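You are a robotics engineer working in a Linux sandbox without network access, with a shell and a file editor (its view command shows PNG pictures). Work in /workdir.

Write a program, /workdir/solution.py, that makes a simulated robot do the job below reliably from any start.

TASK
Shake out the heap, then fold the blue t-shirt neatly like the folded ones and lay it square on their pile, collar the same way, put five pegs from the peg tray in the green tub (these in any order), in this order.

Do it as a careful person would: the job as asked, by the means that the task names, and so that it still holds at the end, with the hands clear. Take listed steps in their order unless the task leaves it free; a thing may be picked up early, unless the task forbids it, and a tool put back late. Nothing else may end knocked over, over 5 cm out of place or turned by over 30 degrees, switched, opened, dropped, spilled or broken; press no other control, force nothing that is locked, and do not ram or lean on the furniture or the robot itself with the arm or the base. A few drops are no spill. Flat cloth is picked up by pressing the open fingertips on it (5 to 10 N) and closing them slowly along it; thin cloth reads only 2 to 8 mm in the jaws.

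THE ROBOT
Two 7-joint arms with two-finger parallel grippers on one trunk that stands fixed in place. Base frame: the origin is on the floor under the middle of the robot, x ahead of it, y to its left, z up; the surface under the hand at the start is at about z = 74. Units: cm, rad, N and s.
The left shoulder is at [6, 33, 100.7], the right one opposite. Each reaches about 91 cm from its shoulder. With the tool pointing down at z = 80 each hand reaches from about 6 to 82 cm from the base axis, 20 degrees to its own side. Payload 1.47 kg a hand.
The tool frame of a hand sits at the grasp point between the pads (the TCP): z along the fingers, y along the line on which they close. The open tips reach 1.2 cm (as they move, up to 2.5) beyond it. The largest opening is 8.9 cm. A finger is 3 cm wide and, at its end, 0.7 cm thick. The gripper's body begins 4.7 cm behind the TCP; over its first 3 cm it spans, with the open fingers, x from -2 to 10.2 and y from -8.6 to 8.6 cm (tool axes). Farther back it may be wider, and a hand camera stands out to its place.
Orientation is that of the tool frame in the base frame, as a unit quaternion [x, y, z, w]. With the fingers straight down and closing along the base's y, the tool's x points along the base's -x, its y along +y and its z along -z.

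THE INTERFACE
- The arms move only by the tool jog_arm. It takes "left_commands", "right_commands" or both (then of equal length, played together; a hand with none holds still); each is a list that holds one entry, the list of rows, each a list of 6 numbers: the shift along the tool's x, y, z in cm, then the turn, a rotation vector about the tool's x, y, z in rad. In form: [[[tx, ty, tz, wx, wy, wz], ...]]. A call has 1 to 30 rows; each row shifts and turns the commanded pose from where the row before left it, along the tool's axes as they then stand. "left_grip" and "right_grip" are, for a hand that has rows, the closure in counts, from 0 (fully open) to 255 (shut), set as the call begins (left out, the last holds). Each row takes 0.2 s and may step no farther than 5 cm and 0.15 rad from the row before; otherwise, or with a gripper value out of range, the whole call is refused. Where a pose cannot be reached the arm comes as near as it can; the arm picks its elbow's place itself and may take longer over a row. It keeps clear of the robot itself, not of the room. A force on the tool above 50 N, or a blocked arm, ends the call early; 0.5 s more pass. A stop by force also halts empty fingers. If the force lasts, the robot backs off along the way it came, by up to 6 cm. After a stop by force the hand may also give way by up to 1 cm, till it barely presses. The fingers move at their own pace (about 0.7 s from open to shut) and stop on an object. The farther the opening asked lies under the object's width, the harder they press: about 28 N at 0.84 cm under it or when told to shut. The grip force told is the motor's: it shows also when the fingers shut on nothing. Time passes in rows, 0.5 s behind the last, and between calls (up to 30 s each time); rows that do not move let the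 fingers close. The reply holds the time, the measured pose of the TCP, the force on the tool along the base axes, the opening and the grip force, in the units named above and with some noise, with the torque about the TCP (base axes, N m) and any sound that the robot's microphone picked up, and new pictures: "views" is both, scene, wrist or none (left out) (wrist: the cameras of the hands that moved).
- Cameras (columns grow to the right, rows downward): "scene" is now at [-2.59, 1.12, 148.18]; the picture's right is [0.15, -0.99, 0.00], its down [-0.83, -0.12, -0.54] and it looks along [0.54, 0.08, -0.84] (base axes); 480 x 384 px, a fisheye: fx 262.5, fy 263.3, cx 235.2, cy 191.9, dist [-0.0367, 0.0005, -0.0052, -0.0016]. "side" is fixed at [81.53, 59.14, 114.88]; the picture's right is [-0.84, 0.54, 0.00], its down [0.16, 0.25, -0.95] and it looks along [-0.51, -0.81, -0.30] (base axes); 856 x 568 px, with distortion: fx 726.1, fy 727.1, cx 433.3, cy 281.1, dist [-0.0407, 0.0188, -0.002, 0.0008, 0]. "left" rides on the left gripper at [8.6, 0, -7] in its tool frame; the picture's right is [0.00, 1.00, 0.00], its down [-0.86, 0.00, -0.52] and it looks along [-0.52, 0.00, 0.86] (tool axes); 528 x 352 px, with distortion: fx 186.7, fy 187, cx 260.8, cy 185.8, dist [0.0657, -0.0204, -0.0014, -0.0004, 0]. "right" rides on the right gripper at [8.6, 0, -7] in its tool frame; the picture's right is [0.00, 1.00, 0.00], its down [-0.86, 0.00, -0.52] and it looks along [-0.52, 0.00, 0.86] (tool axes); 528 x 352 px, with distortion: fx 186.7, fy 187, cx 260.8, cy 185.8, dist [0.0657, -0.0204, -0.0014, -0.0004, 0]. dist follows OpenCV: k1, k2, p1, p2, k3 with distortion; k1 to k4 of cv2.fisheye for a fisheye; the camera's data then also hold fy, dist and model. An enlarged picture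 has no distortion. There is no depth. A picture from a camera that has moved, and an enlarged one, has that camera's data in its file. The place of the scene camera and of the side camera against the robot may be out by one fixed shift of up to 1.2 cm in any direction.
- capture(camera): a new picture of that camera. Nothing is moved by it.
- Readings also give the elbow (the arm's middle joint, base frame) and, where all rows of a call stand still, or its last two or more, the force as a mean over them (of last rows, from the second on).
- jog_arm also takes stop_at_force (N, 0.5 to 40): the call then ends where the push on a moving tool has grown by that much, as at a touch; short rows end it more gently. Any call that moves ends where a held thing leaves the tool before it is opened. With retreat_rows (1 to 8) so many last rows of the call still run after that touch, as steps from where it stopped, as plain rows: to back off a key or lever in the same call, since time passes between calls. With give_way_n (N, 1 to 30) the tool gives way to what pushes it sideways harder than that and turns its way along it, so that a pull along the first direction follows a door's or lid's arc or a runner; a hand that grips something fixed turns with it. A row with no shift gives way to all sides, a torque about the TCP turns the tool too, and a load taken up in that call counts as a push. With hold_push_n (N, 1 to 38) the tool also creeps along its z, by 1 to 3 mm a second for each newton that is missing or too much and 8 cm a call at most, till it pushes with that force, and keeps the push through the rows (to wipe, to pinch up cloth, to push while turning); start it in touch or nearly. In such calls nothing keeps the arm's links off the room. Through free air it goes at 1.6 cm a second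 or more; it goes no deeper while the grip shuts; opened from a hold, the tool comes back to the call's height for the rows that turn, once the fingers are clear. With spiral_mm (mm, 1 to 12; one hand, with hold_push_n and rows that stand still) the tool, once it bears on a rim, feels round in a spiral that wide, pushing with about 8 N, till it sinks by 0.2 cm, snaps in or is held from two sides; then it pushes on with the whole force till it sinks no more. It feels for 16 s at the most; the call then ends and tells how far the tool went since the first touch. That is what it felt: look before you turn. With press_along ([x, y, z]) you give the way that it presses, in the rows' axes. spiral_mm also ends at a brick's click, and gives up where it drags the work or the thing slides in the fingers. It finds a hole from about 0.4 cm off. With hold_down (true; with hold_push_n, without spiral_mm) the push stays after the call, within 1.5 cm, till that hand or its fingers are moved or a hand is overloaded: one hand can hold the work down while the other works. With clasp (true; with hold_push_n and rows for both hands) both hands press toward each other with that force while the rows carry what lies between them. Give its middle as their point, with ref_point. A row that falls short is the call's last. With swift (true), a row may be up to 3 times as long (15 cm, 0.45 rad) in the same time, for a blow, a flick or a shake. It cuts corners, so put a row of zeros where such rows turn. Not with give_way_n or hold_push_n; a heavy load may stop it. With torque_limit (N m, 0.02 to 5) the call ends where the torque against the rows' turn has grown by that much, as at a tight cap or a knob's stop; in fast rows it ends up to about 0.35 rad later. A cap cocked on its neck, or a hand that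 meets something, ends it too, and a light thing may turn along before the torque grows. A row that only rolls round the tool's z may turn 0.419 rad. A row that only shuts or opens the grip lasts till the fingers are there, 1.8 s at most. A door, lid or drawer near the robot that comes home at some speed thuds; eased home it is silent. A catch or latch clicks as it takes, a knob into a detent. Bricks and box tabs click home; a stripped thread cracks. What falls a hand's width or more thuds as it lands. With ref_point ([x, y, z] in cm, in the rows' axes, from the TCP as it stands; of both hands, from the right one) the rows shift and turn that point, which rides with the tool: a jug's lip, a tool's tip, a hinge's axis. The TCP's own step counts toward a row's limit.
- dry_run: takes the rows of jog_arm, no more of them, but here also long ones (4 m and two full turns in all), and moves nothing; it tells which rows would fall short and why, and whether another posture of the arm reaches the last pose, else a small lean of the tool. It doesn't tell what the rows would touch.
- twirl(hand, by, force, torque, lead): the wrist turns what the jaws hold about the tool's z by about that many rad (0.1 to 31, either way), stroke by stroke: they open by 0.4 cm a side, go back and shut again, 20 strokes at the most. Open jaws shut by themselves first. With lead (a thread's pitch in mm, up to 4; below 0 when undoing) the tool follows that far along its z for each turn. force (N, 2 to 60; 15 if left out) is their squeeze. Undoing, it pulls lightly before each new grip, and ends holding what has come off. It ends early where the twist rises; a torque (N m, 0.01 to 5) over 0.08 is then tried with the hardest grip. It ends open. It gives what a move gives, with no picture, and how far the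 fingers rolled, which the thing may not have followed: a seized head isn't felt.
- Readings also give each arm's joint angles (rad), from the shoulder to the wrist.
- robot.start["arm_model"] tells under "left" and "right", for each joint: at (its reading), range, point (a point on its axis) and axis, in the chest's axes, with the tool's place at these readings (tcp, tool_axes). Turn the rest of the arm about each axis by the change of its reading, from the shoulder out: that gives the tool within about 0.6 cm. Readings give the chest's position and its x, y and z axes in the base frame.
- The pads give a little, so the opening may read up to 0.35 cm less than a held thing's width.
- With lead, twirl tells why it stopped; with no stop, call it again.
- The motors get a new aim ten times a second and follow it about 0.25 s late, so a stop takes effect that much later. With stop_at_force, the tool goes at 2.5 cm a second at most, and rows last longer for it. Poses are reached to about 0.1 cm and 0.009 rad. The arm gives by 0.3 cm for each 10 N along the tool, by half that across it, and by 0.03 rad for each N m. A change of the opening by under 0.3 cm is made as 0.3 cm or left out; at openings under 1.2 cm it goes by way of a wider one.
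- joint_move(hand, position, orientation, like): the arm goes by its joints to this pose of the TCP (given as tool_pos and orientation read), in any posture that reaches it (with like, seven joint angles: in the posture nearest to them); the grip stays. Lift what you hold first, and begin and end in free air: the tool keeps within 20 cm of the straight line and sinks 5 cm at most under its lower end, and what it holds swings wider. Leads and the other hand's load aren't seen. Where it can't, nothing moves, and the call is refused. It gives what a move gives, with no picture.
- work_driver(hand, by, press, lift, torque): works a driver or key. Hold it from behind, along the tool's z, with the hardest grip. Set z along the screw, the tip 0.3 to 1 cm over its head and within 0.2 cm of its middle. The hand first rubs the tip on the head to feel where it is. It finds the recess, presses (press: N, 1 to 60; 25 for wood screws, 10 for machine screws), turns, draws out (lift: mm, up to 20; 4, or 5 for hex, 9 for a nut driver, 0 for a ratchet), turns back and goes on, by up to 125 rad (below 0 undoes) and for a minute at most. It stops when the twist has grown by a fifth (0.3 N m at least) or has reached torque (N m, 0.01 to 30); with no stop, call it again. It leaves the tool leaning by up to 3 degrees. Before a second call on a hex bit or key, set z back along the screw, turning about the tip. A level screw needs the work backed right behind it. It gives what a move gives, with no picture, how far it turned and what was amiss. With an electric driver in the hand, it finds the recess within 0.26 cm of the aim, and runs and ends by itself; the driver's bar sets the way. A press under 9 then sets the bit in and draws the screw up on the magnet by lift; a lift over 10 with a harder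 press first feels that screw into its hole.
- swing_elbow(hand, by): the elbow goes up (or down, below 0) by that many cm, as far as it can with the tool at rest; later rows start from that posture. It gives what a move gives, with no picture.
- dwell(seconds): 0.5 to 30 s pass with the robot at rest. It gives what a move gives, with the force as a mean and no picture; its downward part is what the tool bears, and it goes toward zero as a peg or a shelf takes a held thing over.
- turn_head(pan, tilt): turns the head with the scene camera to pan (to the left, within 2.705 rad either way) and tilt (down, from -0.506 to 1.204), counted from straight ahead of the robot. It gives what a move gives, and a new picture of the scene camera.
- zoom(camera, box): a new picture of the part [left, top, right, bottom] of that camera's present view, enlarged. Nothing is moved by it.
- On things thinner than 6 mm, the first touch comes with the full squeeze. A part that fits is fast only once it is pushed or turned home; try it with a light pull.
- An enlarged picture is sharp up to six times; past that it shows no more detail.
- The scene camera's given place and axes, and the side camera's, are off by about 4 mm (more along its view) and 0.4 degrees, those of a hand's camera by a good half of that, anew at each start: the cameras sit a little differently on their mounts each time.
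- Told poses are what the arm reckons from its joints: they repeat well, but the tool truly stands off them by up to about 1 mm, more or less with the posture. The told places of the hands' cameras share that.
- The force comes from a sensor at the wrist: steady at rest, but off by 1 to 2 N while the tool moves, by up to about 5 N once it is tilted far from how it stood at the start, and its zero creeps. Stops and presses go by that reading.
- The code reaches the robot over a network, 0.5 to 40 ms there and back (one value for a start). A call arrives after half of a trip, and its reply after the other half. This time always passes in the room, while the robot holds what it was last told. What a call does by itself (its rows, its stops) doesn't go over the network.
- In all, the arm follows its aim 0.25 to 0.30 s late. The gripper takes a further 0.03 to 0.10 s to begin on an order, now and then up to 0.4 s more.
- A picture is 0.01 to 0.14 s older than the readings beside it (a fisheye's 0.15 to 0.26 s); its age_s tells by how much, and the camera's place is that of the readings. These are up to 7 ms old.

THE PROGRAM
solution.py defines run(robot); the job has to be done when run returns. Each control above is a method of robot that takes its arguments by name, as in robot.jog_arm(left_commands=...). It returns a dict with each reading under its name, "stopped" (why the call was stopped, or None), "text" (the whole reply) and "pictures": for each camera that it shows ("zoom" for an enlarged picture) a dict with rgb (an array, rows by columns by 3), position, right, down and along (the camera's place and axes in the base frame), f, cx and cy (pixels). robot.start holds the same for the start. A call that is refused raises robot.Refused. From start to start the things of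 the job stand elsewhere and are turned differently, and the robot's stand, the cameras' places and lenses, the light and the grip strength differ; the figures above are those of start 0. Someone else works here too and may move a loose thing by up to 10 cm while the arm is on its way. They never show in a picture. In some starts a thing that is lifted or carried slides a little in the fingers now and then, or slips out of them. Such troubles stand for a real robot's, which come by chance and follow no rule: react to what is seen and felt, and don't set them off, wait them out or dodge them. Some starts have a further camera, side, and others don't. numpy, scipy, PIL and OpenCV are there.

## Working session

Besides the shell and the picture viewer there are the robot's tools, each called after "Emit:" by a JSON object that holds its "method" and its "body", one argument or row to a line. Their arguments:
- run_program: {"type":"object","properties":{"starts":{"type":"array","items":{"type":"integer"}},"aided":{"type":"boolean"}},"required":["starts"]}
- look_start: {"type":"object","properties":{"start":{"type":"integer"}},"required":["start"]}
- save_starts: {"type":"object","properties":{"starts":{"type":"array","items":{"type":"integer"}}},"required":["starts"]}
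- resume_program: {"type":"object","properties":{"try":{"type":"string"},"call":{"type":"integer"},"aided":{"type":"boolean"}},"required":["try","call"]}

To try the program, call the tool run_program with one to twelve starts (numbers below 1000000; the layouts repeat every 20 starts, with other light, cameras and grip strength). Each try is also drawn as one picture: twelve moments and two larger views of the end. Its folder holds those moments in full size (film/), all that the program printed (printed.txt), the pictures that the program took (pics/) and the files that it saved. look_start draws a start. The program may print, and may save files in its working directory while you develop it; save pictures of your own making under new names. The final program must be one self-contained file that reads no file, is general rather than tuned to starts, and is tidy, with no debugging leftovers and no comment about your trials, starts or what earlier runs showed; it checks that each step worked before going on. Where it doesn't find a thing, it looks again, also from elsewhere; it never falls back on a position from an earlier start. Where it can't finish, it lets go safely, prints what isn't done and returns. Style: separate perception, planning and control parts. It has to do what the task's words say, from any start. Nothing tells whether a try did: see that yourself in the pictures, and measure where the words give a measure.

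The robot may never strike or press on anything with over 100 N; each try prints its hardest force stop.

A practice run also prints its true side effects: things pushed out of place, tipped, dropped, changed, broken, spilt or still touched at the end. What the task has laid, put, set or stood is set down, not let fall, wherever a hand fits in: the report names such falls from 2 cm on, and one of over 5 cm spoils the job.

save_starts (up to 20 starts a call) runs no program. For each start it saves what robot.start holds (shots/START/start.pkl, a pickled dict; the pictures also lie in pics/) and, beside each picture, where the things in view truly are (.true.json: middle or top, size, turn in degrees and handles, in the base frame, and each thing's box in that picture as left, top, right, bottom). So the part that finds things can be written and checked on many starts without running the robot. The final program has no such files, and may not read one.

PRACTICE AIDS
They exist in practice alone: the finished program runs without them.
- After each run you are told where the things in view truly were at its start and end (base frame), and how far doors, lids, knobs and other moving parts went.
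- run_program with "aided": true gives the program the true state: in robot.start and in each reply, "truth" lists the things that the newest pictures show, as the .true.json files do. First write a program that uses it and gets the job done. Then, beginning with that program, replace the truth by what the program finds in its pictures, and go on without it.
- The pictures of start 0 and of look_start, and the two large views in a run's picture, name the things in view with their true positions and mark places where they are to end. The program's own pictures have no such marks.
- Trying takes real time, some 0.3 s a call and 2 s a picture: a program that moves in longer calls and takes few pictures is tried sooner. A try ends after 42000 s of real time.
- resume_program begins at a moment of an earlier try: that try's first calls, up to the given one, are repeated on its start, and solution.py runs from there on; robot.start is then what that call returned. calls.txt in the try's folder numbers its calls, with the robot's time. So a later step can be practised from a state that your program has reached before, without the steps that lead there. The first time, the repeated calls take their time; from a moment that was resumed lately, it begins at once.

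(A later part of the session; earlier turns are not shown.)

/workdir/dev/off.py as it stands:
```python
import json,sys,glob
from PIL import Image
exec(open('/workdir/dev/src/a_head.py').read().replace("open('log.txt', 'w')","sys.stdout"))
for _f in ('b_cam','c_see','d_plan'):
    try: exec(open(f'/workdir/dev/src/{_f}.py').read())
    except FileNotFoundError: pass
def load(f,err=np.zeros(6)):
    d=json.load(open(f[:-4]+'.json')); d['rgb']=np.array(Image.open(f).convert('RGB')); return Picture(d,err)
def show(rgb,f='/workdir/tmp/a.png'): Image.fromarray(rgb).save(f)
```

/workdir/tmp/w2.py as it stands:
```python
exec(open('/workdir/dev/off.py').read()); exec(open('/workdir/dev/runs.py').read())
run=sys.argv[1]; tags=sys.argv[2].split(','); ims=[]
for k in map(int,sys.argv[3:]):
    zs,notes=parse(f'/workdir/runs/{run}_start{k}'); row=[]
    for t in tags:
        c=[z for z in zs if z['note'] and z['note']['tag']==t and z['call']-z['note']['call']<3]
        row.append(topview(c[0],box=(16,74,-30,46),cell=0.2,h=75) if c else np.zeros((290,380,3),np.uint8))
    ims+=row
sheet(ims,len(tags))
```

View /workdir/tmp/b1.png

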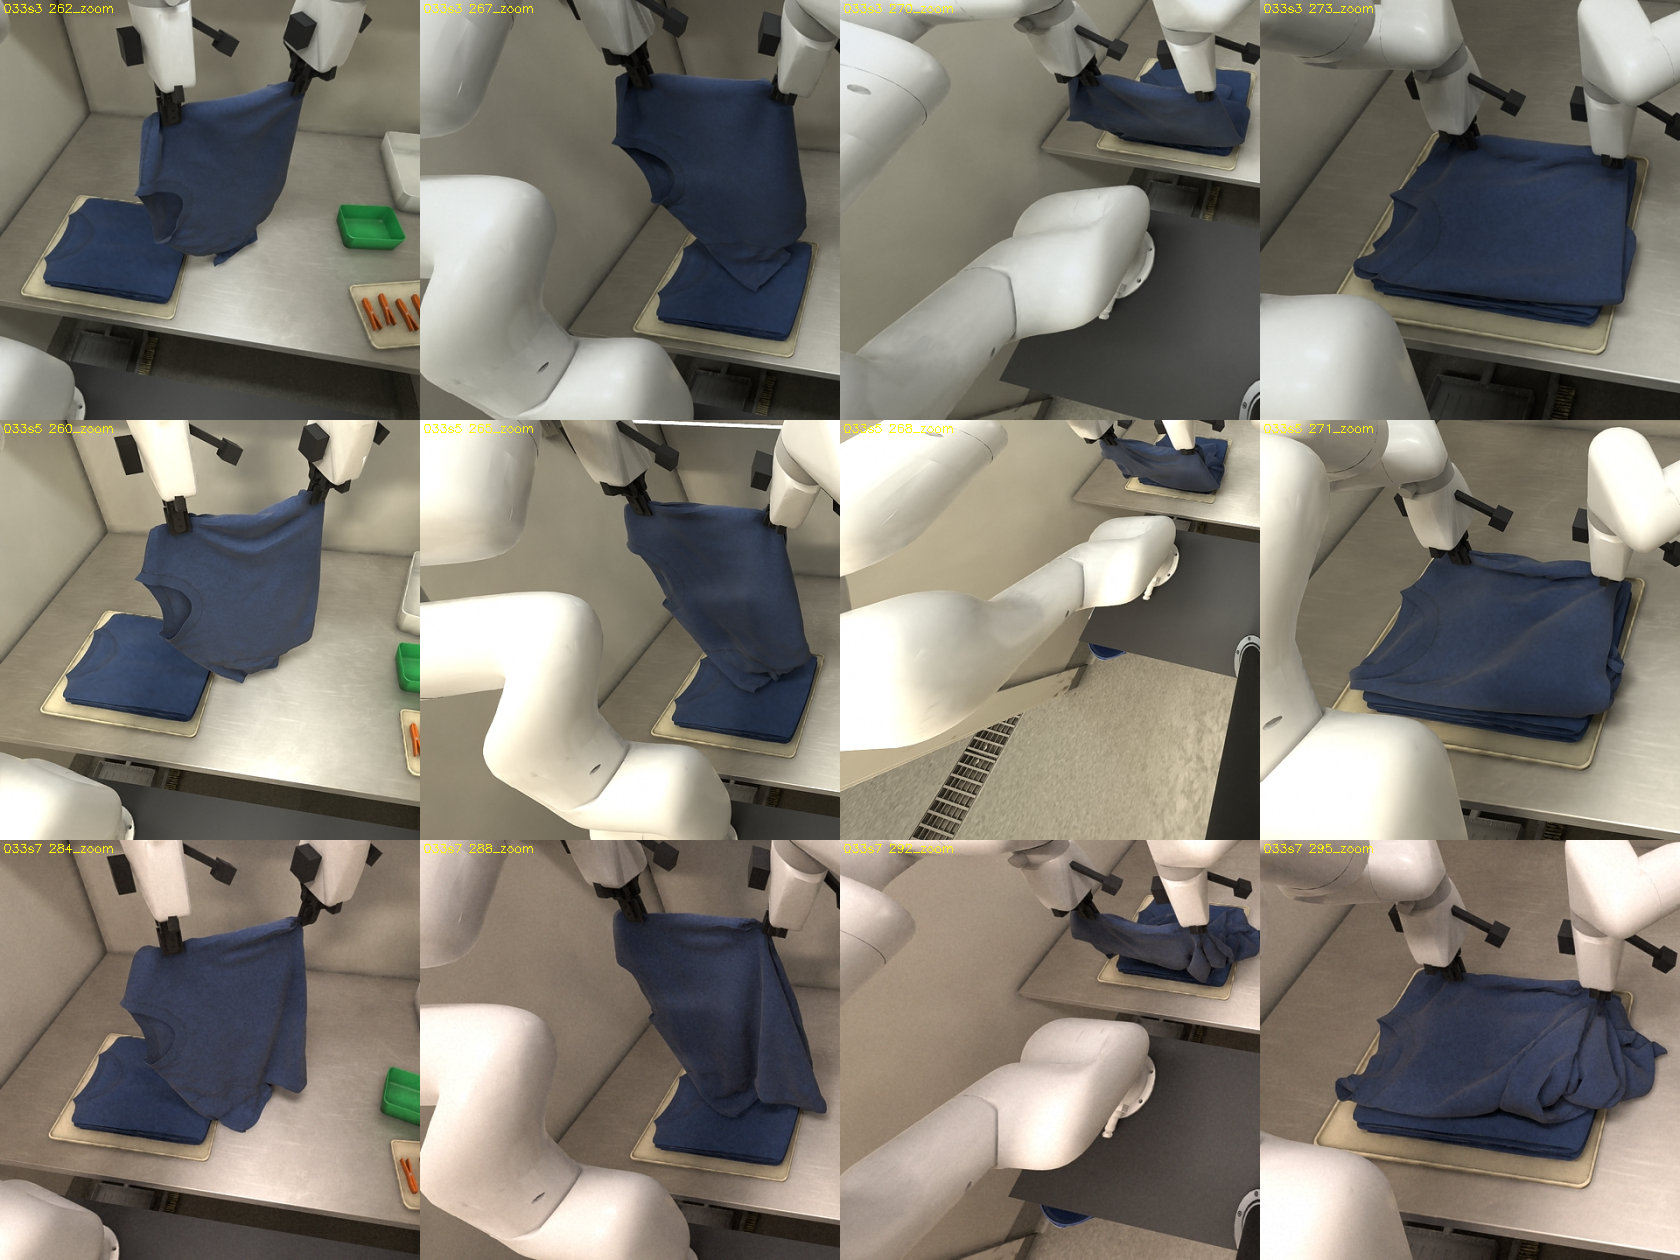

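View /workdir/tmp/b2.png

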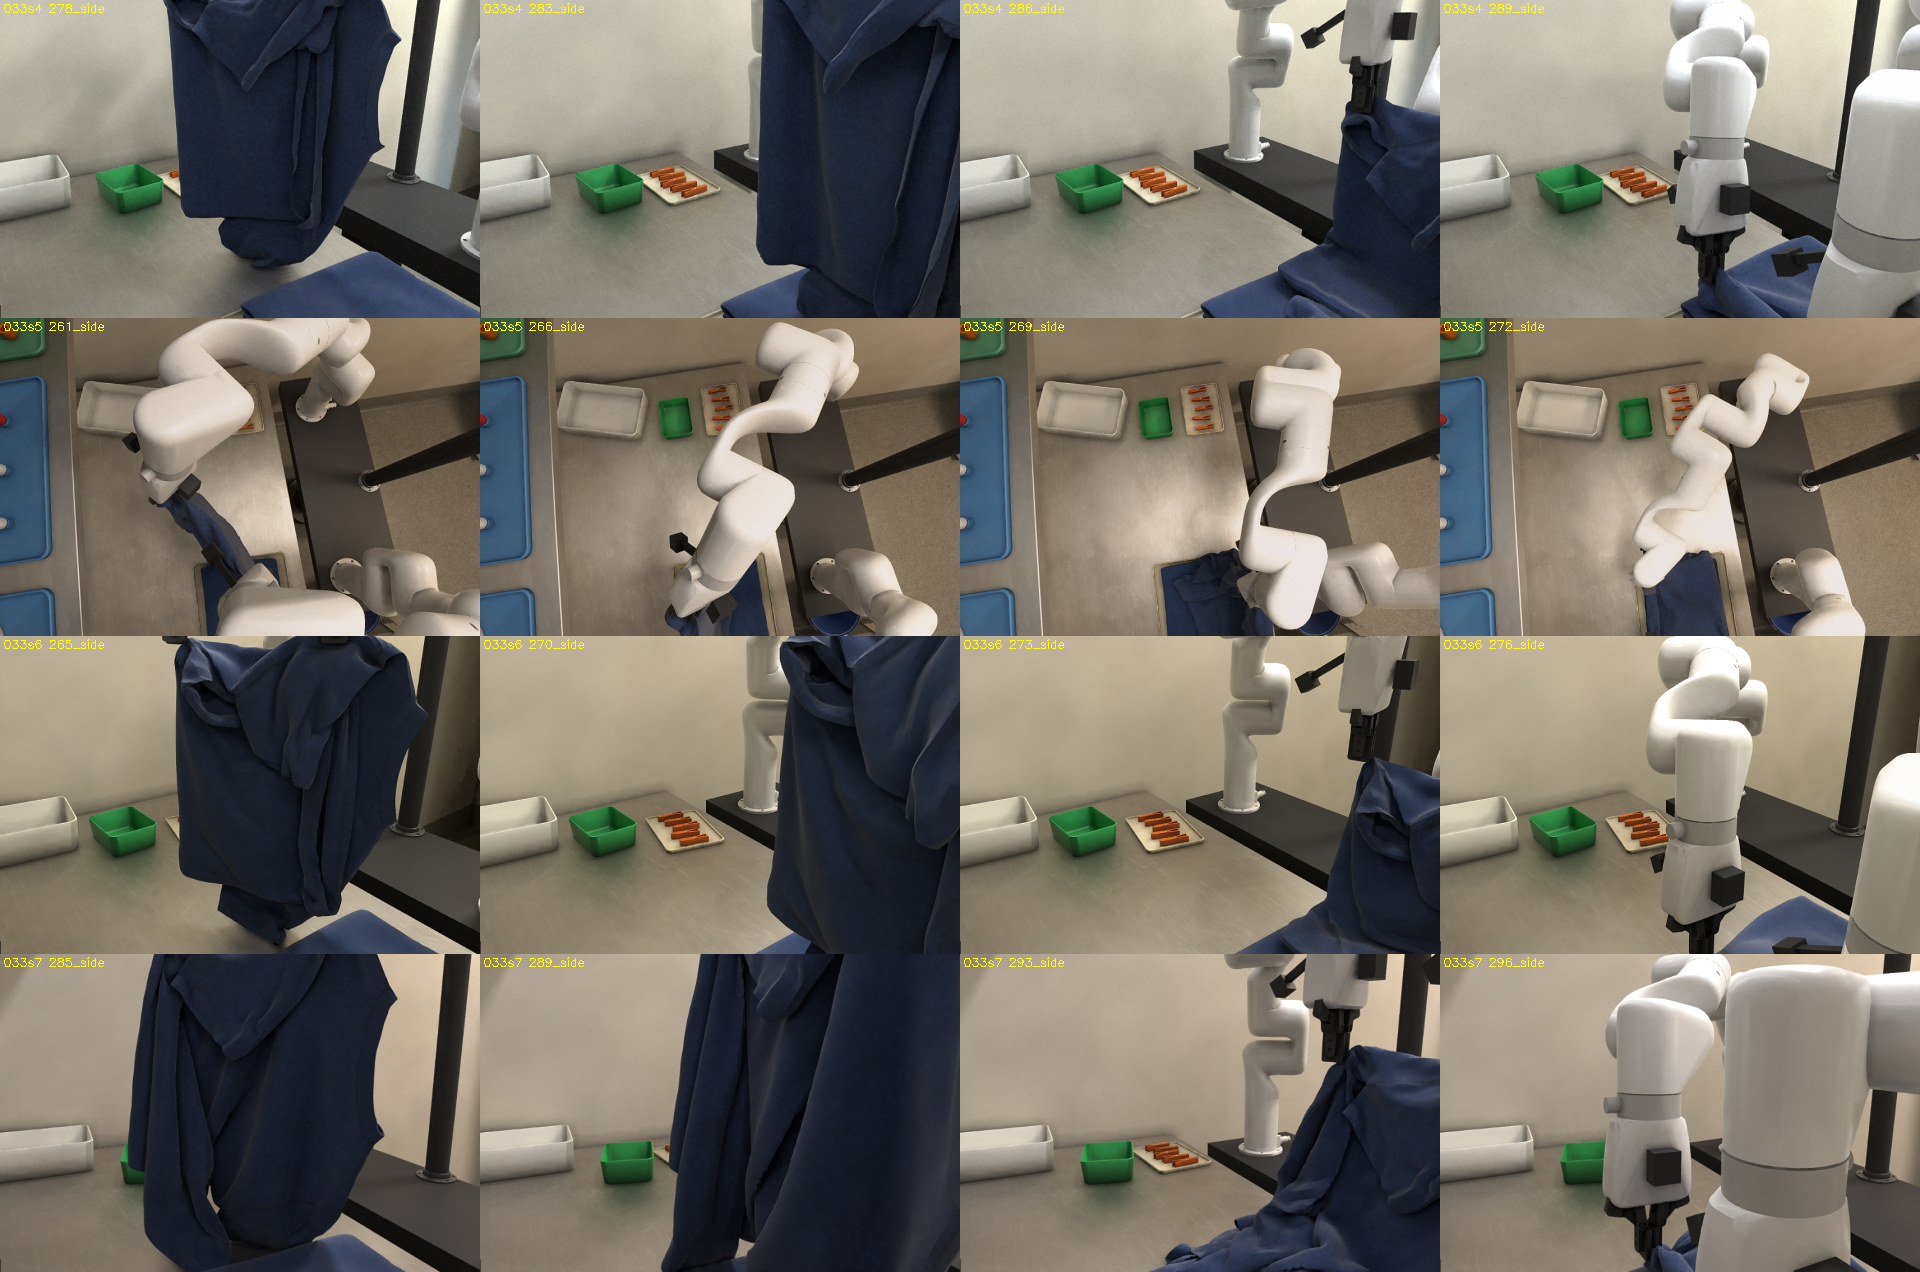

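```bash
cd /workdir; python3 tmp/w2.py 033 "crossed,sleeve out,slid,side right" 0 2 13 3 4; for k in 0 2 13; do echo == $k; sed -n '/crossed/,/TROUBLE/p' runs/033_start$k/log.txt | cut -c1-260; done
```

```text
== 0
[124 237.4s 5584] crossed L [ 42.  48. 102.] 2.41 [-0.1 -0.1 -0.1] R [ 42. -32. 102.] 2.41 [ 0.2 -0.5  0. ] j1j3 [-0.2 -0.2] [-0.  0.]
      hem [[34.6, 30.5, 76.0], [44.4, -10.4, 76.2]] slv [[46.0, -10.2, 74.1], [43.4, 34.2, 74.1]] neck [30.7, 8.5, 74.2] open 0.49 top 78.3
   located [30.2  8.5] [36.35, 0.04]
   folded <[30.2  8.5] 3.3 > length 36.17 [35.11, 36.06, 36.61, 36.17, 35.68] left [18.63, 26.06, 28.47, 27.93, 28.19, 24.67, 24.69] right [17.92, 24.91, 26.06, 25.93, 25.85, 24.86, 23.48]
   pinch [['left', array([ 43.6, -16.1]), -43.97, 0.65, 0.2], ['right', array([ 64.8, -12.1]), 3.3, 0.0, 0.07]]
[130 249.2s 5769] shut L [ 44.1 -16.6  75.2] 0.41 [0.6 0.  6.7] R [ 64.4 -11.9  74.4] 0.32 [-1.5  0.1  7.8] j1j3 [-1.7  2.6] [0.2 0.2]
      hem [[35.0, 29.4, 76.2], [43.9, -12.0, 75.6]] slv [[45.3, -12.1, 74.1], [43.5, 34.2, 74.1]] neck [30.8, 7.4, 74.2] open 0.49 top 77.9
   track <[30.2  7.7] -0.4 > fit 9 of 174 collar None
   track <[30.2  8.5] 3.3 > fit 0 of 174 collar None
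   track <[30.2  8.5] 3.3 > fit 0 of 174 collar None
   track <[30.2  8.5] 3.3 > fit 0 of 174 collar None
[139 254.6s 5974] sleeve out L [ 46.  -23.7  79.9] 0.41 [ 0.6  0.3 -0.8] R [ 64.6 -12.3  75.6] 0.29 [-0.2 -0.6  0.8] j1j3 [-1.8  2.7] [0.2 0.2]
      hem [[32.7, 22.0, 76.2], [46.0, -17.6, 77.6]] slv [[45.4, -21.3, 74.6], [41.3, 29.7, 74.1]] neck [30.9, -0.4, 74.2] open 0.48 top 81.0
   places {'right': array([ 7.3, 33.3]), 'left': array([20. , 13.9])}
[140 258.7s 6114] slid L [ 46.3 -25.6  82.9] 0.41 [ 0.5  0.7 -0.3] R [ 64.4 -11.7  82.9] 0.29 [-0.4 -1.   0.1] j1j3 [-1.4  2.3] [0.2 0.1]
      hem [[32.5, 18.5, 76.1], [47.1, -19.3, 79.0]] slv [[45.4, -24.5, 77.1], [40.8, 26.6, 74.1]] neck [31.1, -3.9, 74.2] open 0.46 top 85.2
   shift 4.25 expected <[30.2  4.2] 3.3 >
   track <[29.9 -3.4] 7.1 > fit 79 of 174 collar None
   track <[29.4  3.8] -7.4 > fit 25 of 174 collar None
   beyond [-3.2 -3.7 -4.1 -4.5 -5.  -5.5 -5.7 -6.  -6.2 -6.1 -6.1 -6.3 -6.3 -6.6]
   overshoot {'right': -6.22, 'left': -4.98} further {'left': -2, 'right': -2} tension 6.56
   track <[29.   2.5] -3.9 > fit 12 of 174 collar None
   beyond [  0.7   1.1   1.4   1.7   1.7   1.6   1.1   1.6   3.    3.4   3.    3.7 -30.4 -29.9]
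   overshoot {'right': 2.9, 'left': 1.7} further {'left': -12.0, 'right': -12.0} tension 3.33
   track <[29.3  2.3] -1.4 > fit 18 of 174 collar [29.7 -2.6]
   beyond [  0.3   0.4   0.5   0.5   0.1  -0.6  -0.7  -1.   -1.1  -0.4  -0.4  -0.1 -34.2   nan]
   overshoot {'right': -0.48, 'left': -0.15} further {'left': -9.1, 'right': -7.08} tension 1.0
[153 281.1s 6617] side right L [ 42.   47.9 102. ] 2.35 [-0.5 -0.2  0.1] R [ 42. -32. 102.] 2.41 [ 0.2 -0.3  0.1] j1j3 [-0.2 -0.2] [0. 0.]
      hem [[32.3, 18.9, 75.8], [43.4, -5.0, 75.2]] slv [[41.1, -4.3, 79.3], [40.8, 26.6, 74.1]] neck [30.1, -2.8, 74.2] open 0.39 top 80.6
   located None [37.53, -0.31]
   folded <[29.4  3.8] 4.0 > length 35.19 [31.69, 34.65, 36.35, 36.3, 33.48] left [14.85, 22.99, 24.92, 25.14, 23.84, 18.87, 17.92] right [15.35, 16.73, 16.87, 16.8, 18.84, 20.74, 20.61]
TROUBLE the first side did not stay folded
== 2
[151 296.4s 7028] crossed L [ 42.  48. 102.] 2.32 [ 0.2  0.1 -0.1] R [ 42.1 -32.  102. ] 2.32 [-0.5  0.6  0.2] j1j3 [-0.2 -0.2] [0. 0.]
      hem [[35.1, 34.4, 76.1], [38.3, -6.9, 77.5]] slv [[48.5, -10.3, 74.1], [45.7, 38.3, 74.5]] neck [30.3, 12.3, 74.2] open 0.48 top 78.3
   located [29.6 11.7] [36.63, 0.03]
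   folded <[29.6 11.7] 4.0 > length 36.63 [36.38, 36.63, 36.84, 36.51, 35.67] left [17.63, 25.65, 28.5, 29.02, 27.87, 24.18, 24.47] right [15.45, 20.62, 23.91, 25.38, 26.14, 23.06, 23.5]
   pinch [['left', array([ 47.6, -11.1]), -38.13, 0.65, 0.2], ['right', array([64.4, -8.5]), 4.0, 0.0, 0.07]]
[157 307.6s 7158] shut L [ 48.  -11.4  75.4] 0.32 [0.3 1.3 7. ] R [64.  -8.3 74.3] 0.35 [-2.   0.4  8.7] j1j3 [-1.7  2.5] [0.2 0.2]
      hem [[35.6, 33.2, 76.0], [37.8, -8.4, 75.8]] slv [[48.1, -12.0, 74.1], [46.1, 38.2, 74.6]] neck [30.2, 11.4, 74.2] open 0.48 top 77.8
   track <[27.2 12.9] -3.1 > fit 5 of 177 collar None
   track <[29.6 11.7] 4.0 > fit 0 of 177 collar None
[166 313.9s 7292] sleeve out L [ 50.1 -18.7  79.8] 0.27 [ 0.3  1.3 -0.4] R [64.2 -8.8 75.4] 0.35 [-0.5 -0.2  0.1] j1j3 [-1.8  2.7] [0.2 0.2]
      hem [[35.7, 31.5, 76.0], [38.1, -10.7, 76.4]] slv [[49.8, -19.6, 77.6], [46.2, 37.9, 74.5]] neck [30.6, 9.7, 74.2] open 0.5 top 81.1
   places {'right': array([ 7.2, 33.3]), 'left': array([18.7, 18.3])}
[167 318.2s 7390] slid L [ 50.4 -23.2  82.9] 0.32 [ 1.   1.6 -0.4] R [ 64.  -10.6  82.9] 0.35 [-1.3 -0.5  0. ] j1j3 [-1.4  2.2] [0.3 0.1]
      hem [[37.0, 26.2, 75.9], [39.4, -15.1, 77.5]] slv [[49.5, -24.0, 80.8], [46.9, 34.9, 74.6]] neck [31.9, 4.3, 74.2] open 0.5 top 85.3
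   shift 6.72 expected <[29.6  5. ] 4.0 >
   track <[31.   5.3] 2.1 > fit 69 of 177 collar None
   track <[31.4  3.4] 2.3 > fit 41 of 177 collar None
   beyond [-0.8 -1.1 -1.2 -1.2 -1.4 -1.5 -1.4 -1.3 -1.2 -1.4 -1.5 -1.5 -1.7 -1.9]
   overshoot {'right': -1.56, 'left': -1.32} further {'left': -2, 'right': -2} tension 3.7
   track <[31.5  2. ] 2.7 > fit 25 of 177 collar None
   beyond [0.8 0.9 0.5 0.6 0.7 0.8 0.9 1.  0.9 0.8 0.7 0.6 0.6 nan]
   overshoot {'right': 0.71, 'left': 0.77} further {'left': -6.25, 'right': -6.65} tension 4.76
   track <[31.5  1.1] 1.2 > fit 29 of 177 collar None
   beyond [-0.3 -0.3 -0.6 -0.6 -0.6 -0.5 -0.5 -0.5 -0.7 -0.7 -0.9 -1.1 -1.   nan]
   overshoot {'right': -0.86, 'left': -0.62} further {'left': -4.94, 'right': -5.44} tension 4.5
[180 342.0s 7785] side right L [ 42.1  48.  102. ] 2.4 [-0.1 -0.2 -0.3] R [ 42.1 -31.9 102. ] 2.35 [-0.3  0.1 -0.3] j1j3 [-0.2 -0.2] [0. 0.]
      hem [[37.0, 26.2, 75.9], [40.3, -6.3, 76.0]] slv [[52.6, -0.8, 76.9], [46.9, 34.9, 74.6]] neck [31.9, 4.3, 74.2] open 0.45 top 79.8
   located [31.1  3.8] [37.39, -0.07]
   folded <[31.1  3.8] 5.1 > length 37.34 [37.14, 37.34, 37.42, 36.4, nan] left [16.14, 24.88, 29.83, 32.88, 31.02, 26.59, 23.17] right [16.32, 17.22, 17.6, 17.84, 17.85, 17.58, 17.46]
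TROUBLE the first side did not stay folded
== 13
[139 275.9s 6595] crossed L [ 42.  48. 102.] 2.37 [ 0.   0.1 -0.2] R [ 42. -32. 102.] 2.4 [-0.2  0.2  0. ] j1j3 [-0.2 -0.2] [-0.  0.]
      hem [[38.0, 29.8, 76.8], [42.7, -8.1, 77.8]] slv [[41.8, -12.3, 75.4], [45.6, 36.7, 74.4]] neck [32.5, 10.1, 74.2] open 0.49 top 77.9
   located [31.8  9.8] [36.14, 0.02]
   folded <[31.8  9.8] 2.4 > length 36.14 [35.49, 36.14, 36.39, 36.14, 35.54] left [18.66, 26.72, -26.14, -25.11, -23.91, 24.33, 24.24] right [17.9, 24.2, 26.53, 25.58, 24.07, 23.79, 23.74]
   pinch [['left', array([ 45.3, -15.1]), -42.11, 0.65, 0.2], ['right', array([ 66. , -11.6]), 2.43, 0.0, 0.07]]
[145 286.6s 6695] shut L [ 45.8 -15.4  75.5] 0.51 [0.4 1.3 6.9] R [ 65.6 -11.3  74.3] 0.45 [-0.8  1.4  7.6] j1j3 [-1.7  2.6] [0.2 0.2]
      hem [[37.8, 28.5, 76.8], [42.8, -9.4, 77.5]] slv [[41.8, -13.6, 76.0], [46.0, 36.4, 74.2]] neck [32.3, 8.9, 74.2] open 0.48 top 77.9
   track <[31.3  9.5] -2.2 > fit 7 of 144 collar None
   track <[31.8  9.8] 2.4 > fit 0 of 144 collar None
   track <[31.8  9.8] 2.4 > fit 0 of 144 collar None
   track <[31.8  9.8] 2.4 > fit 0 of 144 collar None
[154 292.2s 6826] sleeve out L [ 47.6 -22.7  79.9] 0.51 [ 1.1  1.4 -0.4] R [ 65.8 -11.9  75.5] 0.45 [-1.2 -0.6  0.5] j1j3 [-1.8  2.7] [0.2 0.2]
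      hem [[35.0, 20.2, 76.9], [44.4, -16.4, 80.9]] slv [[43.7, -20.4, 80.2], [43.2, 30.8, 74.1]] neck [31.7, 0.1, 74.2] open 0.47 top 81.4
   places {'right': array([ 7.6, 33.3]), 'left': array([20.2, 14.4])}
[155 297.0s 6944] slid L [ 48.  -29.7  82.9] 0.51 [ 2.1  2.5 -0.3] R [ 65.6 -16.5  82.9] 0.45 [-2.5 -1.4 -0.2] j1j3 [-1.4  2.2] [0.2 0.1]
      hem [[34.6, 11.8, 76.9], [44.9, -22.9, 83.2]] slv [[44.5, -27.1, 82.8], [42.4, 22.8, 74.1]] neck [31.7, -8.2, 74.2] open 0.46 top 85.2
   shift 9.44 expected <[31.8  0.4] 2.4 >
   track <[29.2 -1.7] -3.8 > fit 32 of 144 collar None
   track <[29.8 -5.9] 7.5 > fit 36 of 144 collar [30.7 -7.9]
   beyond [-0.1 -0.4 -0.6 -0.9 -1.1 -1.5 -1.9 -2.2 -2.8 -2.8 -2.8 -2.6 -2.1 -2. ]
   overshoot {'right': -2.36, 'left': -1.41} further {'left': -2, 'right': -2} tension 8.81
   track <[29.3 -2.4] -3.2 > fit 33 of 144 collar None
   beyond [  0.7   0.7   0.8   0.7   0.6   0.2  -0.6  -0.6  -0.9  -1.1  -0.3   0.3 -35.3   nan]
   overshoot {'right': -0.34, 'left': 0.14} further {'left': -6.4, 'right': -8.02} tension 11.07
[166 319.3s 7354] side right L [ 42.  48. 102.] 2.37 [ 0.2  0.2 -0.2] R [ 42.1 -31.9 102.1] 2.37 [-0.2  0.1  0. ] j1j3 [-0.2 -0.2] [0. 0.]
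      hem [[34.5, 12.1, 76.8], [39.9, -1.8, 74.9]] slv [[41.5, -4.0, 77.8], [42.5, 22.7, 74.1]] neck [31.1, -7.5, 74.2] open 0.38 top 79.8
   located None [37.08, -0.21]
   folded <[29.3 -2.4] 8.2 > length 36.16 [27.76, 35.98, 36.33, 35.54, 33.06] left [11.6, 20.75, 24.15, 25.01, 24.06, 18.37, 18.0] right [15.69, 16.88, 17.1, 17.44, 19.27, 21.31, 20.45]
TROUBLE the first side did not stay folded
```

View /workdir/tmp/a.png

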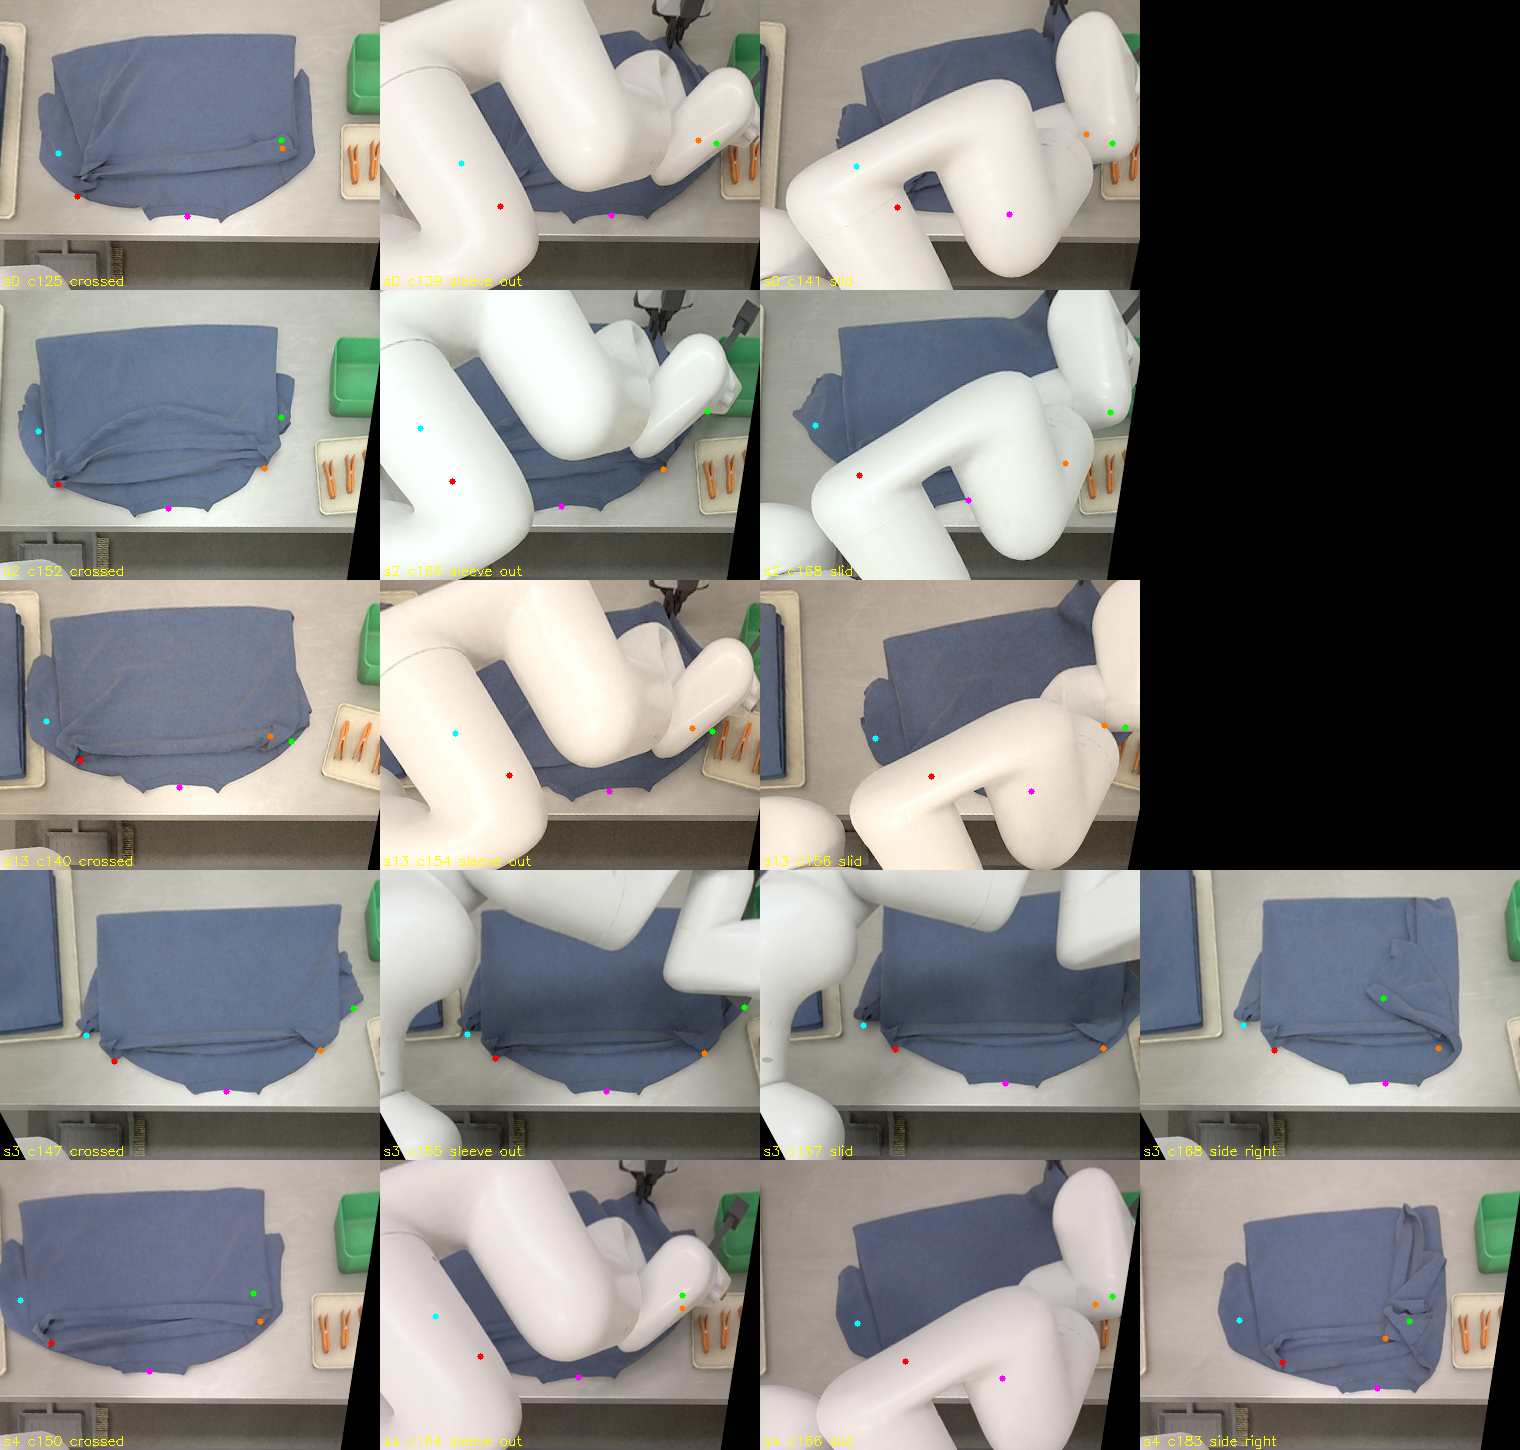

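```bash
cd /workdir; grep -H "sleeve out" runs/030_start*/log.txt runs/033_start*/log.txt | sed -E 's/runs\///; s/\/log.txt//' | cut -c1-220; grep -H POSTURE runs/033*/log.txt | cut -c1-260; cat dev/arm.py; cat tmp/k2.py; diff dev/src_v3/d_plan.py dev/src_v4/d_plan.py
```

```text
030_start10:[121 227.5s 3940] sleeve out L [ 44.6 -18.9  79.8] 0.59 [0.6 0.1 0.2] R [ 61.5 -13.   75.7] 0.38 [-0.5  0.1  0.3] j1j3 [0.5 0.4] [0.2 0.2]
030_start10:[138 260.7s 4391] sleeve out L [63.9 29.4 75.6] 0.35 [-0.4 -0.5  0.1] R [44.7 37.3 79.2] 0.35 [ 0.9 -0.1  0.1] j1j3 [0. 0.] [0.9 0.3]
030_start12:[190 375.8s 6139] sleeve out L [ 47.4 -16.1  79.9] 0.45 [ 0.1  0.4 -0.1] R [66.9 -9.9 75.4] 0.35 [0.2 0.3 0.8] j1j3 [0.5 0.4] [0.2 0.1]
030_start12:[211 409.0s 6610] sleeve out L [64.9 30.1 75.5] 0.59 [-3.3  1.6  0.8] R [46.  39.6 79.9] 0.35 [ 3.  -1.8 -0.1] j1j3 [0. 0.] [0.9 0.4]
030_start15:[193 366.5s 5863] sleeve out L [48.2 -8.7 79.8] 0.33 [ 1.2  1.  -0.1] R [63.3 -5.2 75.5] 0.53 [-1.9 -0.1  0.3] j1j3 [0.3 0.5] [0.3 0.2]
030_start15:[212 396.9s 6249] sleeve out L [64.7 30.3 75.4] 0.33 [-0.6 -0.1  0. ] R [47.1 40.  79.2] 0.35 [-0.4 -0.8 -0.8] j1j3 [0. 0.] [0.9 0.3]
030_start16:[164 323.6s 5686] sleeve out L [ 42.1 -19.6  79.9] 0.44 [ 0.7  0.1 -0.6] R [ 61.2 -13.7  75.5] 0.36 [-0.8  0.3  0.2] j1j3 [0.5 0.5] [0.2 0.1]
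030_start16:[185 357.0s 6108] sleeve out L [65.1 25.  75.6] 0.36 [-0.5  0.1  0. ] R [47.2 35.1 80. ] 0.36 [ 1.  -0.4 -0.3] j1j3 [0.1 0.1] [0.8 0.3]
030_start17:[133 245.5s 4066] sleeve out L [ 39.6 -16.8  79.9] 0.36 [ 0.2  1.7 -0.4] R [58.4 -7.5 75.5] 0.36 [-0.8  0.  -0.1] j1j3 [-1.5  2.4] [0.3 0.2]
030_start17:[156 291.3s 4874] sleeve out L [57.  25.5 75.7] 0.39 [-1.5  0.8 -0.1] R [39.7 32.1 79.9] 0.65 [ 0.2 -0.3 -0.3] j1j3 [0.1 0.1] [0.8 0.4]
030_start18:[121 235.5s 4103] sleeve out L [ 43.5 -22.4  79.9] 0.72 [-0.6 -0.3  0.3] R [ 62.1 -15.6  75.6] 0.4 [ 0.  -0.1  0.2] j1j3 [0.6 0.4] [0.2 0.1]
030_start18:[139 270.4s 4653] sleeve out L [63.2 30.  75.6] 0.52 [-1.2  0.3  0. ] R [44.5 35.9 79.8] 0.6 [ 0.4 -1.2 -0.1] j1j3 [0. 0.] [0.9 0.3]
030_start19:[220 422.2s 7127] sleeve out L [ 38.  -19.1  79.9] 0.56 [1.5 1.6 0.3] R [ 61.4 -15.3  75.6] 0.35 [ 0.   0.5 -0.1] j1j3 [0.5 0.5] [0.2 0.1]
030_start19:[244 457.0s 7502] sleeve out L [58.5 28.6 75.7] 0.35 [-1.   0.8  0.4] R [41.9 39.1 79.8] 0.51 [ 1.4 -1.7 -0.9] j1j3 [0. 0.] [0.9 0.4]
030_start9:[148 289.5s 5230] sleeve out L [ 41.8 -15.4  79.9] 0.28 [-0.4  0.5 -1.4] R [61.  -7.5 75.6] 0.36 [ 0.  -0.2 -0.5] j1j3 [0.9 0. ] [0.2 0.2]
030_start9:[167 327.7s 5825] sleeve out L [65.8 30.  75.6] 0.28 [-0.5  0.2 -0.4] R [46.3 37.3 79.1] 0.64 [ 0.1 -0.3 -0.4] j1j3 [0. 0.] [0.9 0.3]
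033_start0:[139 254.6s 5974] sleeve out L [ 46.  -23.7  79.9] 0.41 [ 0.6  0.3 -0.8] R [ 64.6 -12.3  75.6] 0.29 [-0.2 -0.6  0.8] j1j3 [-1.8  2.7] [0.2 0.2]
033_start13:[154 292.2s 6826] sleeve out L [ 47.6 -22.7  79.9] 0.51 [ 1.1  1.4 -0.4] R [ 65.8 -11.9  75.5] 0.45 [-1.2 -0.6  0.5] j1j3 [-1.8  2.7] [0.2 0.2]
033_start2:[166 313.9s 7292] sleeve out L [ 50.1 -18.7  79.8] 0.27 [ 0.3  1.3 -0.4] R [64.2 -8.8 75.4] 0.35 [-0.5 -0.2  0.1] j1j3 [-1.8  2.7] [0.2 0.2]
033_start3:[155 288.6s 7264] sleeve out L [ 48.7 -27.8  79.9] 0.45 [ 0.1  0.1 -0.2] R [ 64.1 -21.3  75.5] 0.19 [-0.4  0.  -0.3] j1j3 [0.5 0.6] [0.1 0.1]
033_start3:[176 324.4s 7760] sleeve out L [65.1 20.2 75.5] 0.4 [-0.7  0.2 -0.5] R [45.5 27.9 79.8] 0.45 [ 1.1 -0.8 -0.6] j1j3 [0.1 0.1] [0.4 0.8]
033_start4:[164 319.7s 7235] sleeve out L [ 46.8 -17.3  79.8] 0.35 [ 1.3  0.8 -0.3] R [65.7 -6.1 75.6] 0.29 [-0.9 -1.3  0.4] j1j3 [-1.7  2.6] [0.3 0.2]
033_start4:[191 367.4s 7988] sleeve out L [59.  24.1 75.7] 0.48 [-1.4  0.4  0.4] R [38.3 29.6 79.9] 0.35 [ 2.2 -1.2 -0.7] j1j3 [0.1 0.1] [-1.6  2.7]
033_start5:[154 290.9s 6963] sleeve out L [ 46.9 -26.2  80. ] 0.25 [1.3 3.7 0. ] R [ 60.  -14.9  75.6] 0.43 [-2.2 -2.7  0.9] j1j3 [-1.8  2.7] [0.2 0.1]
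033_start5:[177 334.5s 7711] sleeve out L [59.5 27.2 75.7] 0.4 [-2.5  1.2  0.8] R [43.4 33.3 79.8] 0.68 [ 1.8 -1.7 -1.1] j1j3 [0. 0.] [0.6 0.6]
033_start6:[157 300.1s 6967] sleeve out L [ 44.  -19.3  79.9] 0.64 [ 1.1  1.  -1.4] R [63.  -8.5 75.5] 0.32 [-0.8 -0.6  0.2] j1j3 [-1.7  2.6] [0.2 0.2]
033_start6:[180 341.3s 7671] sleeve out L [61.6 22.7 75.6] 0.32 [-1.   1.  -0.5] R [43.7 31.1 79.8] 0.43 [ 1.  -1.9 -0.2] j1j3 [0.1 0.1] [-1.8  2.8]
033_start7:[152 297.9s 6847] sleeve out L [ 40.6 -24.9  79.9] 0.49 [ 2.   2.8 -0.3] R [ 58.4 -14.4  75.6] 0.41 [-1.8 -1.8  0.7] j1j3 [-1.6  2.6] [0.2 0.2]
033_start7:[179 340.1s 7592] sleeve out L [57.5 21.4 75.6] 0.35 [-2.3  1.8  0.6] R [38.7 31.9 79.9] 0.35 [ 3.8 -2.9 -0.6] j1j3 [0.1 0.1] [-1.7  2.7]
import pickle
ST=pickle.load(open('/workdir/shots/13/start.pkl','rb'))
def chain(hand,angles):
    model=ST['arm_model'][hand]; spin,shift,pts=np.eye(3),vec(*ST['chest position']),[]
    for point,axis,change in zip(np.array(model['point']),np.array(model['axis']),np.array(angles)-model['at']):
        pts.append(spin@point+shift); own=turn(unit(axis)*change); shift,spin=shift+spin@(point-own@point),spin@own
    A=spin@np.transpose(model['tool_axes']); tcp=spin@model['tcp']+shift
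    return np.array(pts+[tcp]),A
def dense(hand,angles):
    p,A=chain(hand,angles); P=np.vstack([np.linspace(a,b,15) for a,b in zip(p[1:-1],p[2:])]+[np.linspace(p[-1]-7*A[:,2],p[-1]+A@vec(8,0,-7),5)])
    return P
def ang(hand,g): return solve_arm(hand,ST['arm_model'][hand],ST['chest position'],g)
def clear(gl,gr,al=None,ar=None):
    L=dense('left',ang('left',gl) if al is None else al); R=dense('right',ang('right',gr) if ar is None else ar)
    d=np.linalg.norm(L[:,None]-R[None],axis=2); i,j=np.unravel_index(d.argmin(),d.shape)
    return round(float(d.min()),1),L[i],R[j]
import os; os.chdir('/workdir/tmp')
exec(open('/workdir/solution.py').read()); exec(open('/workdir/dev/arm.py').read())
R=np.array(ST['arm_model']['left']['range']); print(R.T.round(2).tolist())
def chk(h,g):
    a=ang(h,g); p,A=chain(h,a); pos,ax=tool_pose(h,g); m=np.minimum(a-R[:,0],R[:,1]-a)
    return round(norm(p[-1]-pos),1), np.round(a,2).tolist(), 'j%d %.2f'%(np.argmin(m)+1,m.min())
if __name__=='__main__':
  for x in (27.7,30,33,36,39):
    for t in (0,-.12,-.25):
        print(x,t,chk('left',aim((x,33),74.55,1.57,0,t)), chk('left',aim((x,33),89,1.57,0,t))[::2])
24c24
<     lean = np.linspace(0, 2.2, 221)
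---
>     lean = np.linspace(-0.4, 2.2, 261)
39,41c39
<     needed = lean_needed(hand, tip)
<     if needed > 0:
<         lean = max(lean, needed - min(np.arcsin(upright[:2, 2] @ outward), 0))
---
>     lean = max(lean, lean_needed(hand, tip) - min(np.arcsin(upright[:2, 2] @ outward), 0))
73a72,76
> def along_edge(frame, places, v, z, lag=0.0):
>     """Aims for both hands at their places along a frame's u. The right wrist may lag behind in a turn to the right."""
>     return {hand: aim(frame.at(u, v), z, frame.yaw + lag * (hand == "right")) for hand, u in places.items()}
> 
> 
91a95,99
>     @property
>     def approach(self):
>         """The aim from which the hand comes down; a hand that leans under the other arm comes from its own side."""
>         return self.aim + vec(*22 * self.aim[4] * unit(SHOULDER[self.hand][:2] - self.point), 15 - 4 * self.aim[4], 0, 0, 0)
> 
108c116
< def pinch_tip(cloth, room, merits):
---
> def pinch_tip(cloth, room, merits, lean=0.0):
114c122
<         pinch = Pinch(hands[which], cloth.points[i] - 1.8 * outward, outward, opening=5.4)
---
>         pinch = Pinch(hands[which], cloth.points[i] - 1.8 * outward, outward, opening=5.4, lean=lean)
126,133c134,144
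< def pinch_lowest(cloth, room, tips, takers):
<     """A pinch at the tip that hung lowest, by the hand on its side; a hand that has just taken one rather stays."""
<     x, y = cloth.points.T
<     held, middle = np.mean(list(tips.values()), 0)
<     middle += 4 * SIDE[takers[-1]] if takers else 0
<     return pinch_tip(cloth, room, {hand: np.where((side * (y - middle) >= 0) & (x < held - 8),
<                                                   -x - 6 * takers[-2:].count(hand) * (takers[-1:] == [hand]), -np.inf)
<                                    for hand, side in SIDE.items()})
---
> def pinch_lowest(cloth, room, held):
>     """A pinch at the tip that hung lowest, by the hand on its side."""
>     x, y = (cloth.points - held).T
>     return pinch_tip(cloth, room, {hand: np.where((side * y >= 0) & (x < -9), -x, -np.inf) for hand, side in SIDE.items()})
> 
> 
> def pinch_beside(cloth, room, held, keeper, taker):
>     """A pinch at the tip that hung on the side of the hand that keeps a corner of the hem."""
>     x, y = (cloth.points - held).T
>     merit = np.where(x < -9, 0.5 * SIDE[keeper] * y - x - 7 * cloth.broad_bend, -np.inf)
>     return pinch_tip(cloth, room, {taker: merit}, lean=0.45 * (taker != keeper))
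195a207,232
> def plan_tray_strokes(room, limit):
>     """How the linen tray goes to the left of a y, where both hands reach it, and turns a quarter to the left.
> 
>     Each stroke is a grip on a long rim (its u and its side) and the frames that the tray passes. The tray trails
>     behind the grip, which can't bear much twist, and its corners keep off the wall.
>     """
>     home, turned = room.tray, QUARTER + room.tray.yaw - room.pile.yaw
>     x, y = home.origin
>     slanted, across = Frame((65.5, y - 8.7), 1.0), Frame((54.5, limit + 21.5), turned)
>     return [((-14, -1), [home, Frame((min(x - 1.5, 45), y - 5.3), 0), slanted]),
>             ((0, 1), [slanted, Frame((57.5, 0.6 * slanted.origin[1] + 0.4 * across.origin[1]), 1.3), across]),
>             ((0, -1), [across, Frame((max(room.edge + 18, 44.5), across.origin[1]), turned)])]
> 
> 
> def between(frames, count=5):
>     """Frames at small steps along a way, without the first."""
>     ends = [vec(*frame.origin, frame.yaw) for frame in frames]
>     return [Frame(step[:2], step[2]) for one, other in zip(ends, ends[1:]) for step in np.linspace(one, other, count + 1)[1:]]
> 
> 
> def on_rim(frame, width, grip, z):
>     """The left hand's aim at a long rim of the linen tray, tilted away from the pile."""
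>     u, side = grip
>     return {"left": aim(frame.at(u, side * (width / 2 - 0.05 + 0.18 * (z - TABLE - 0.55))), z, frame.yaw, 0, -0.18 * side)}
> 
> 
239c276
<         """How far the cloth still reaches beyond the crease on each hand's side."""
---
>         """How far the cloth still reaches beyond the crease on each hand's side, or None if that can't be seen."""
245c282
<             raise Trouble("the crease is not in sight")
---
>             return None
```

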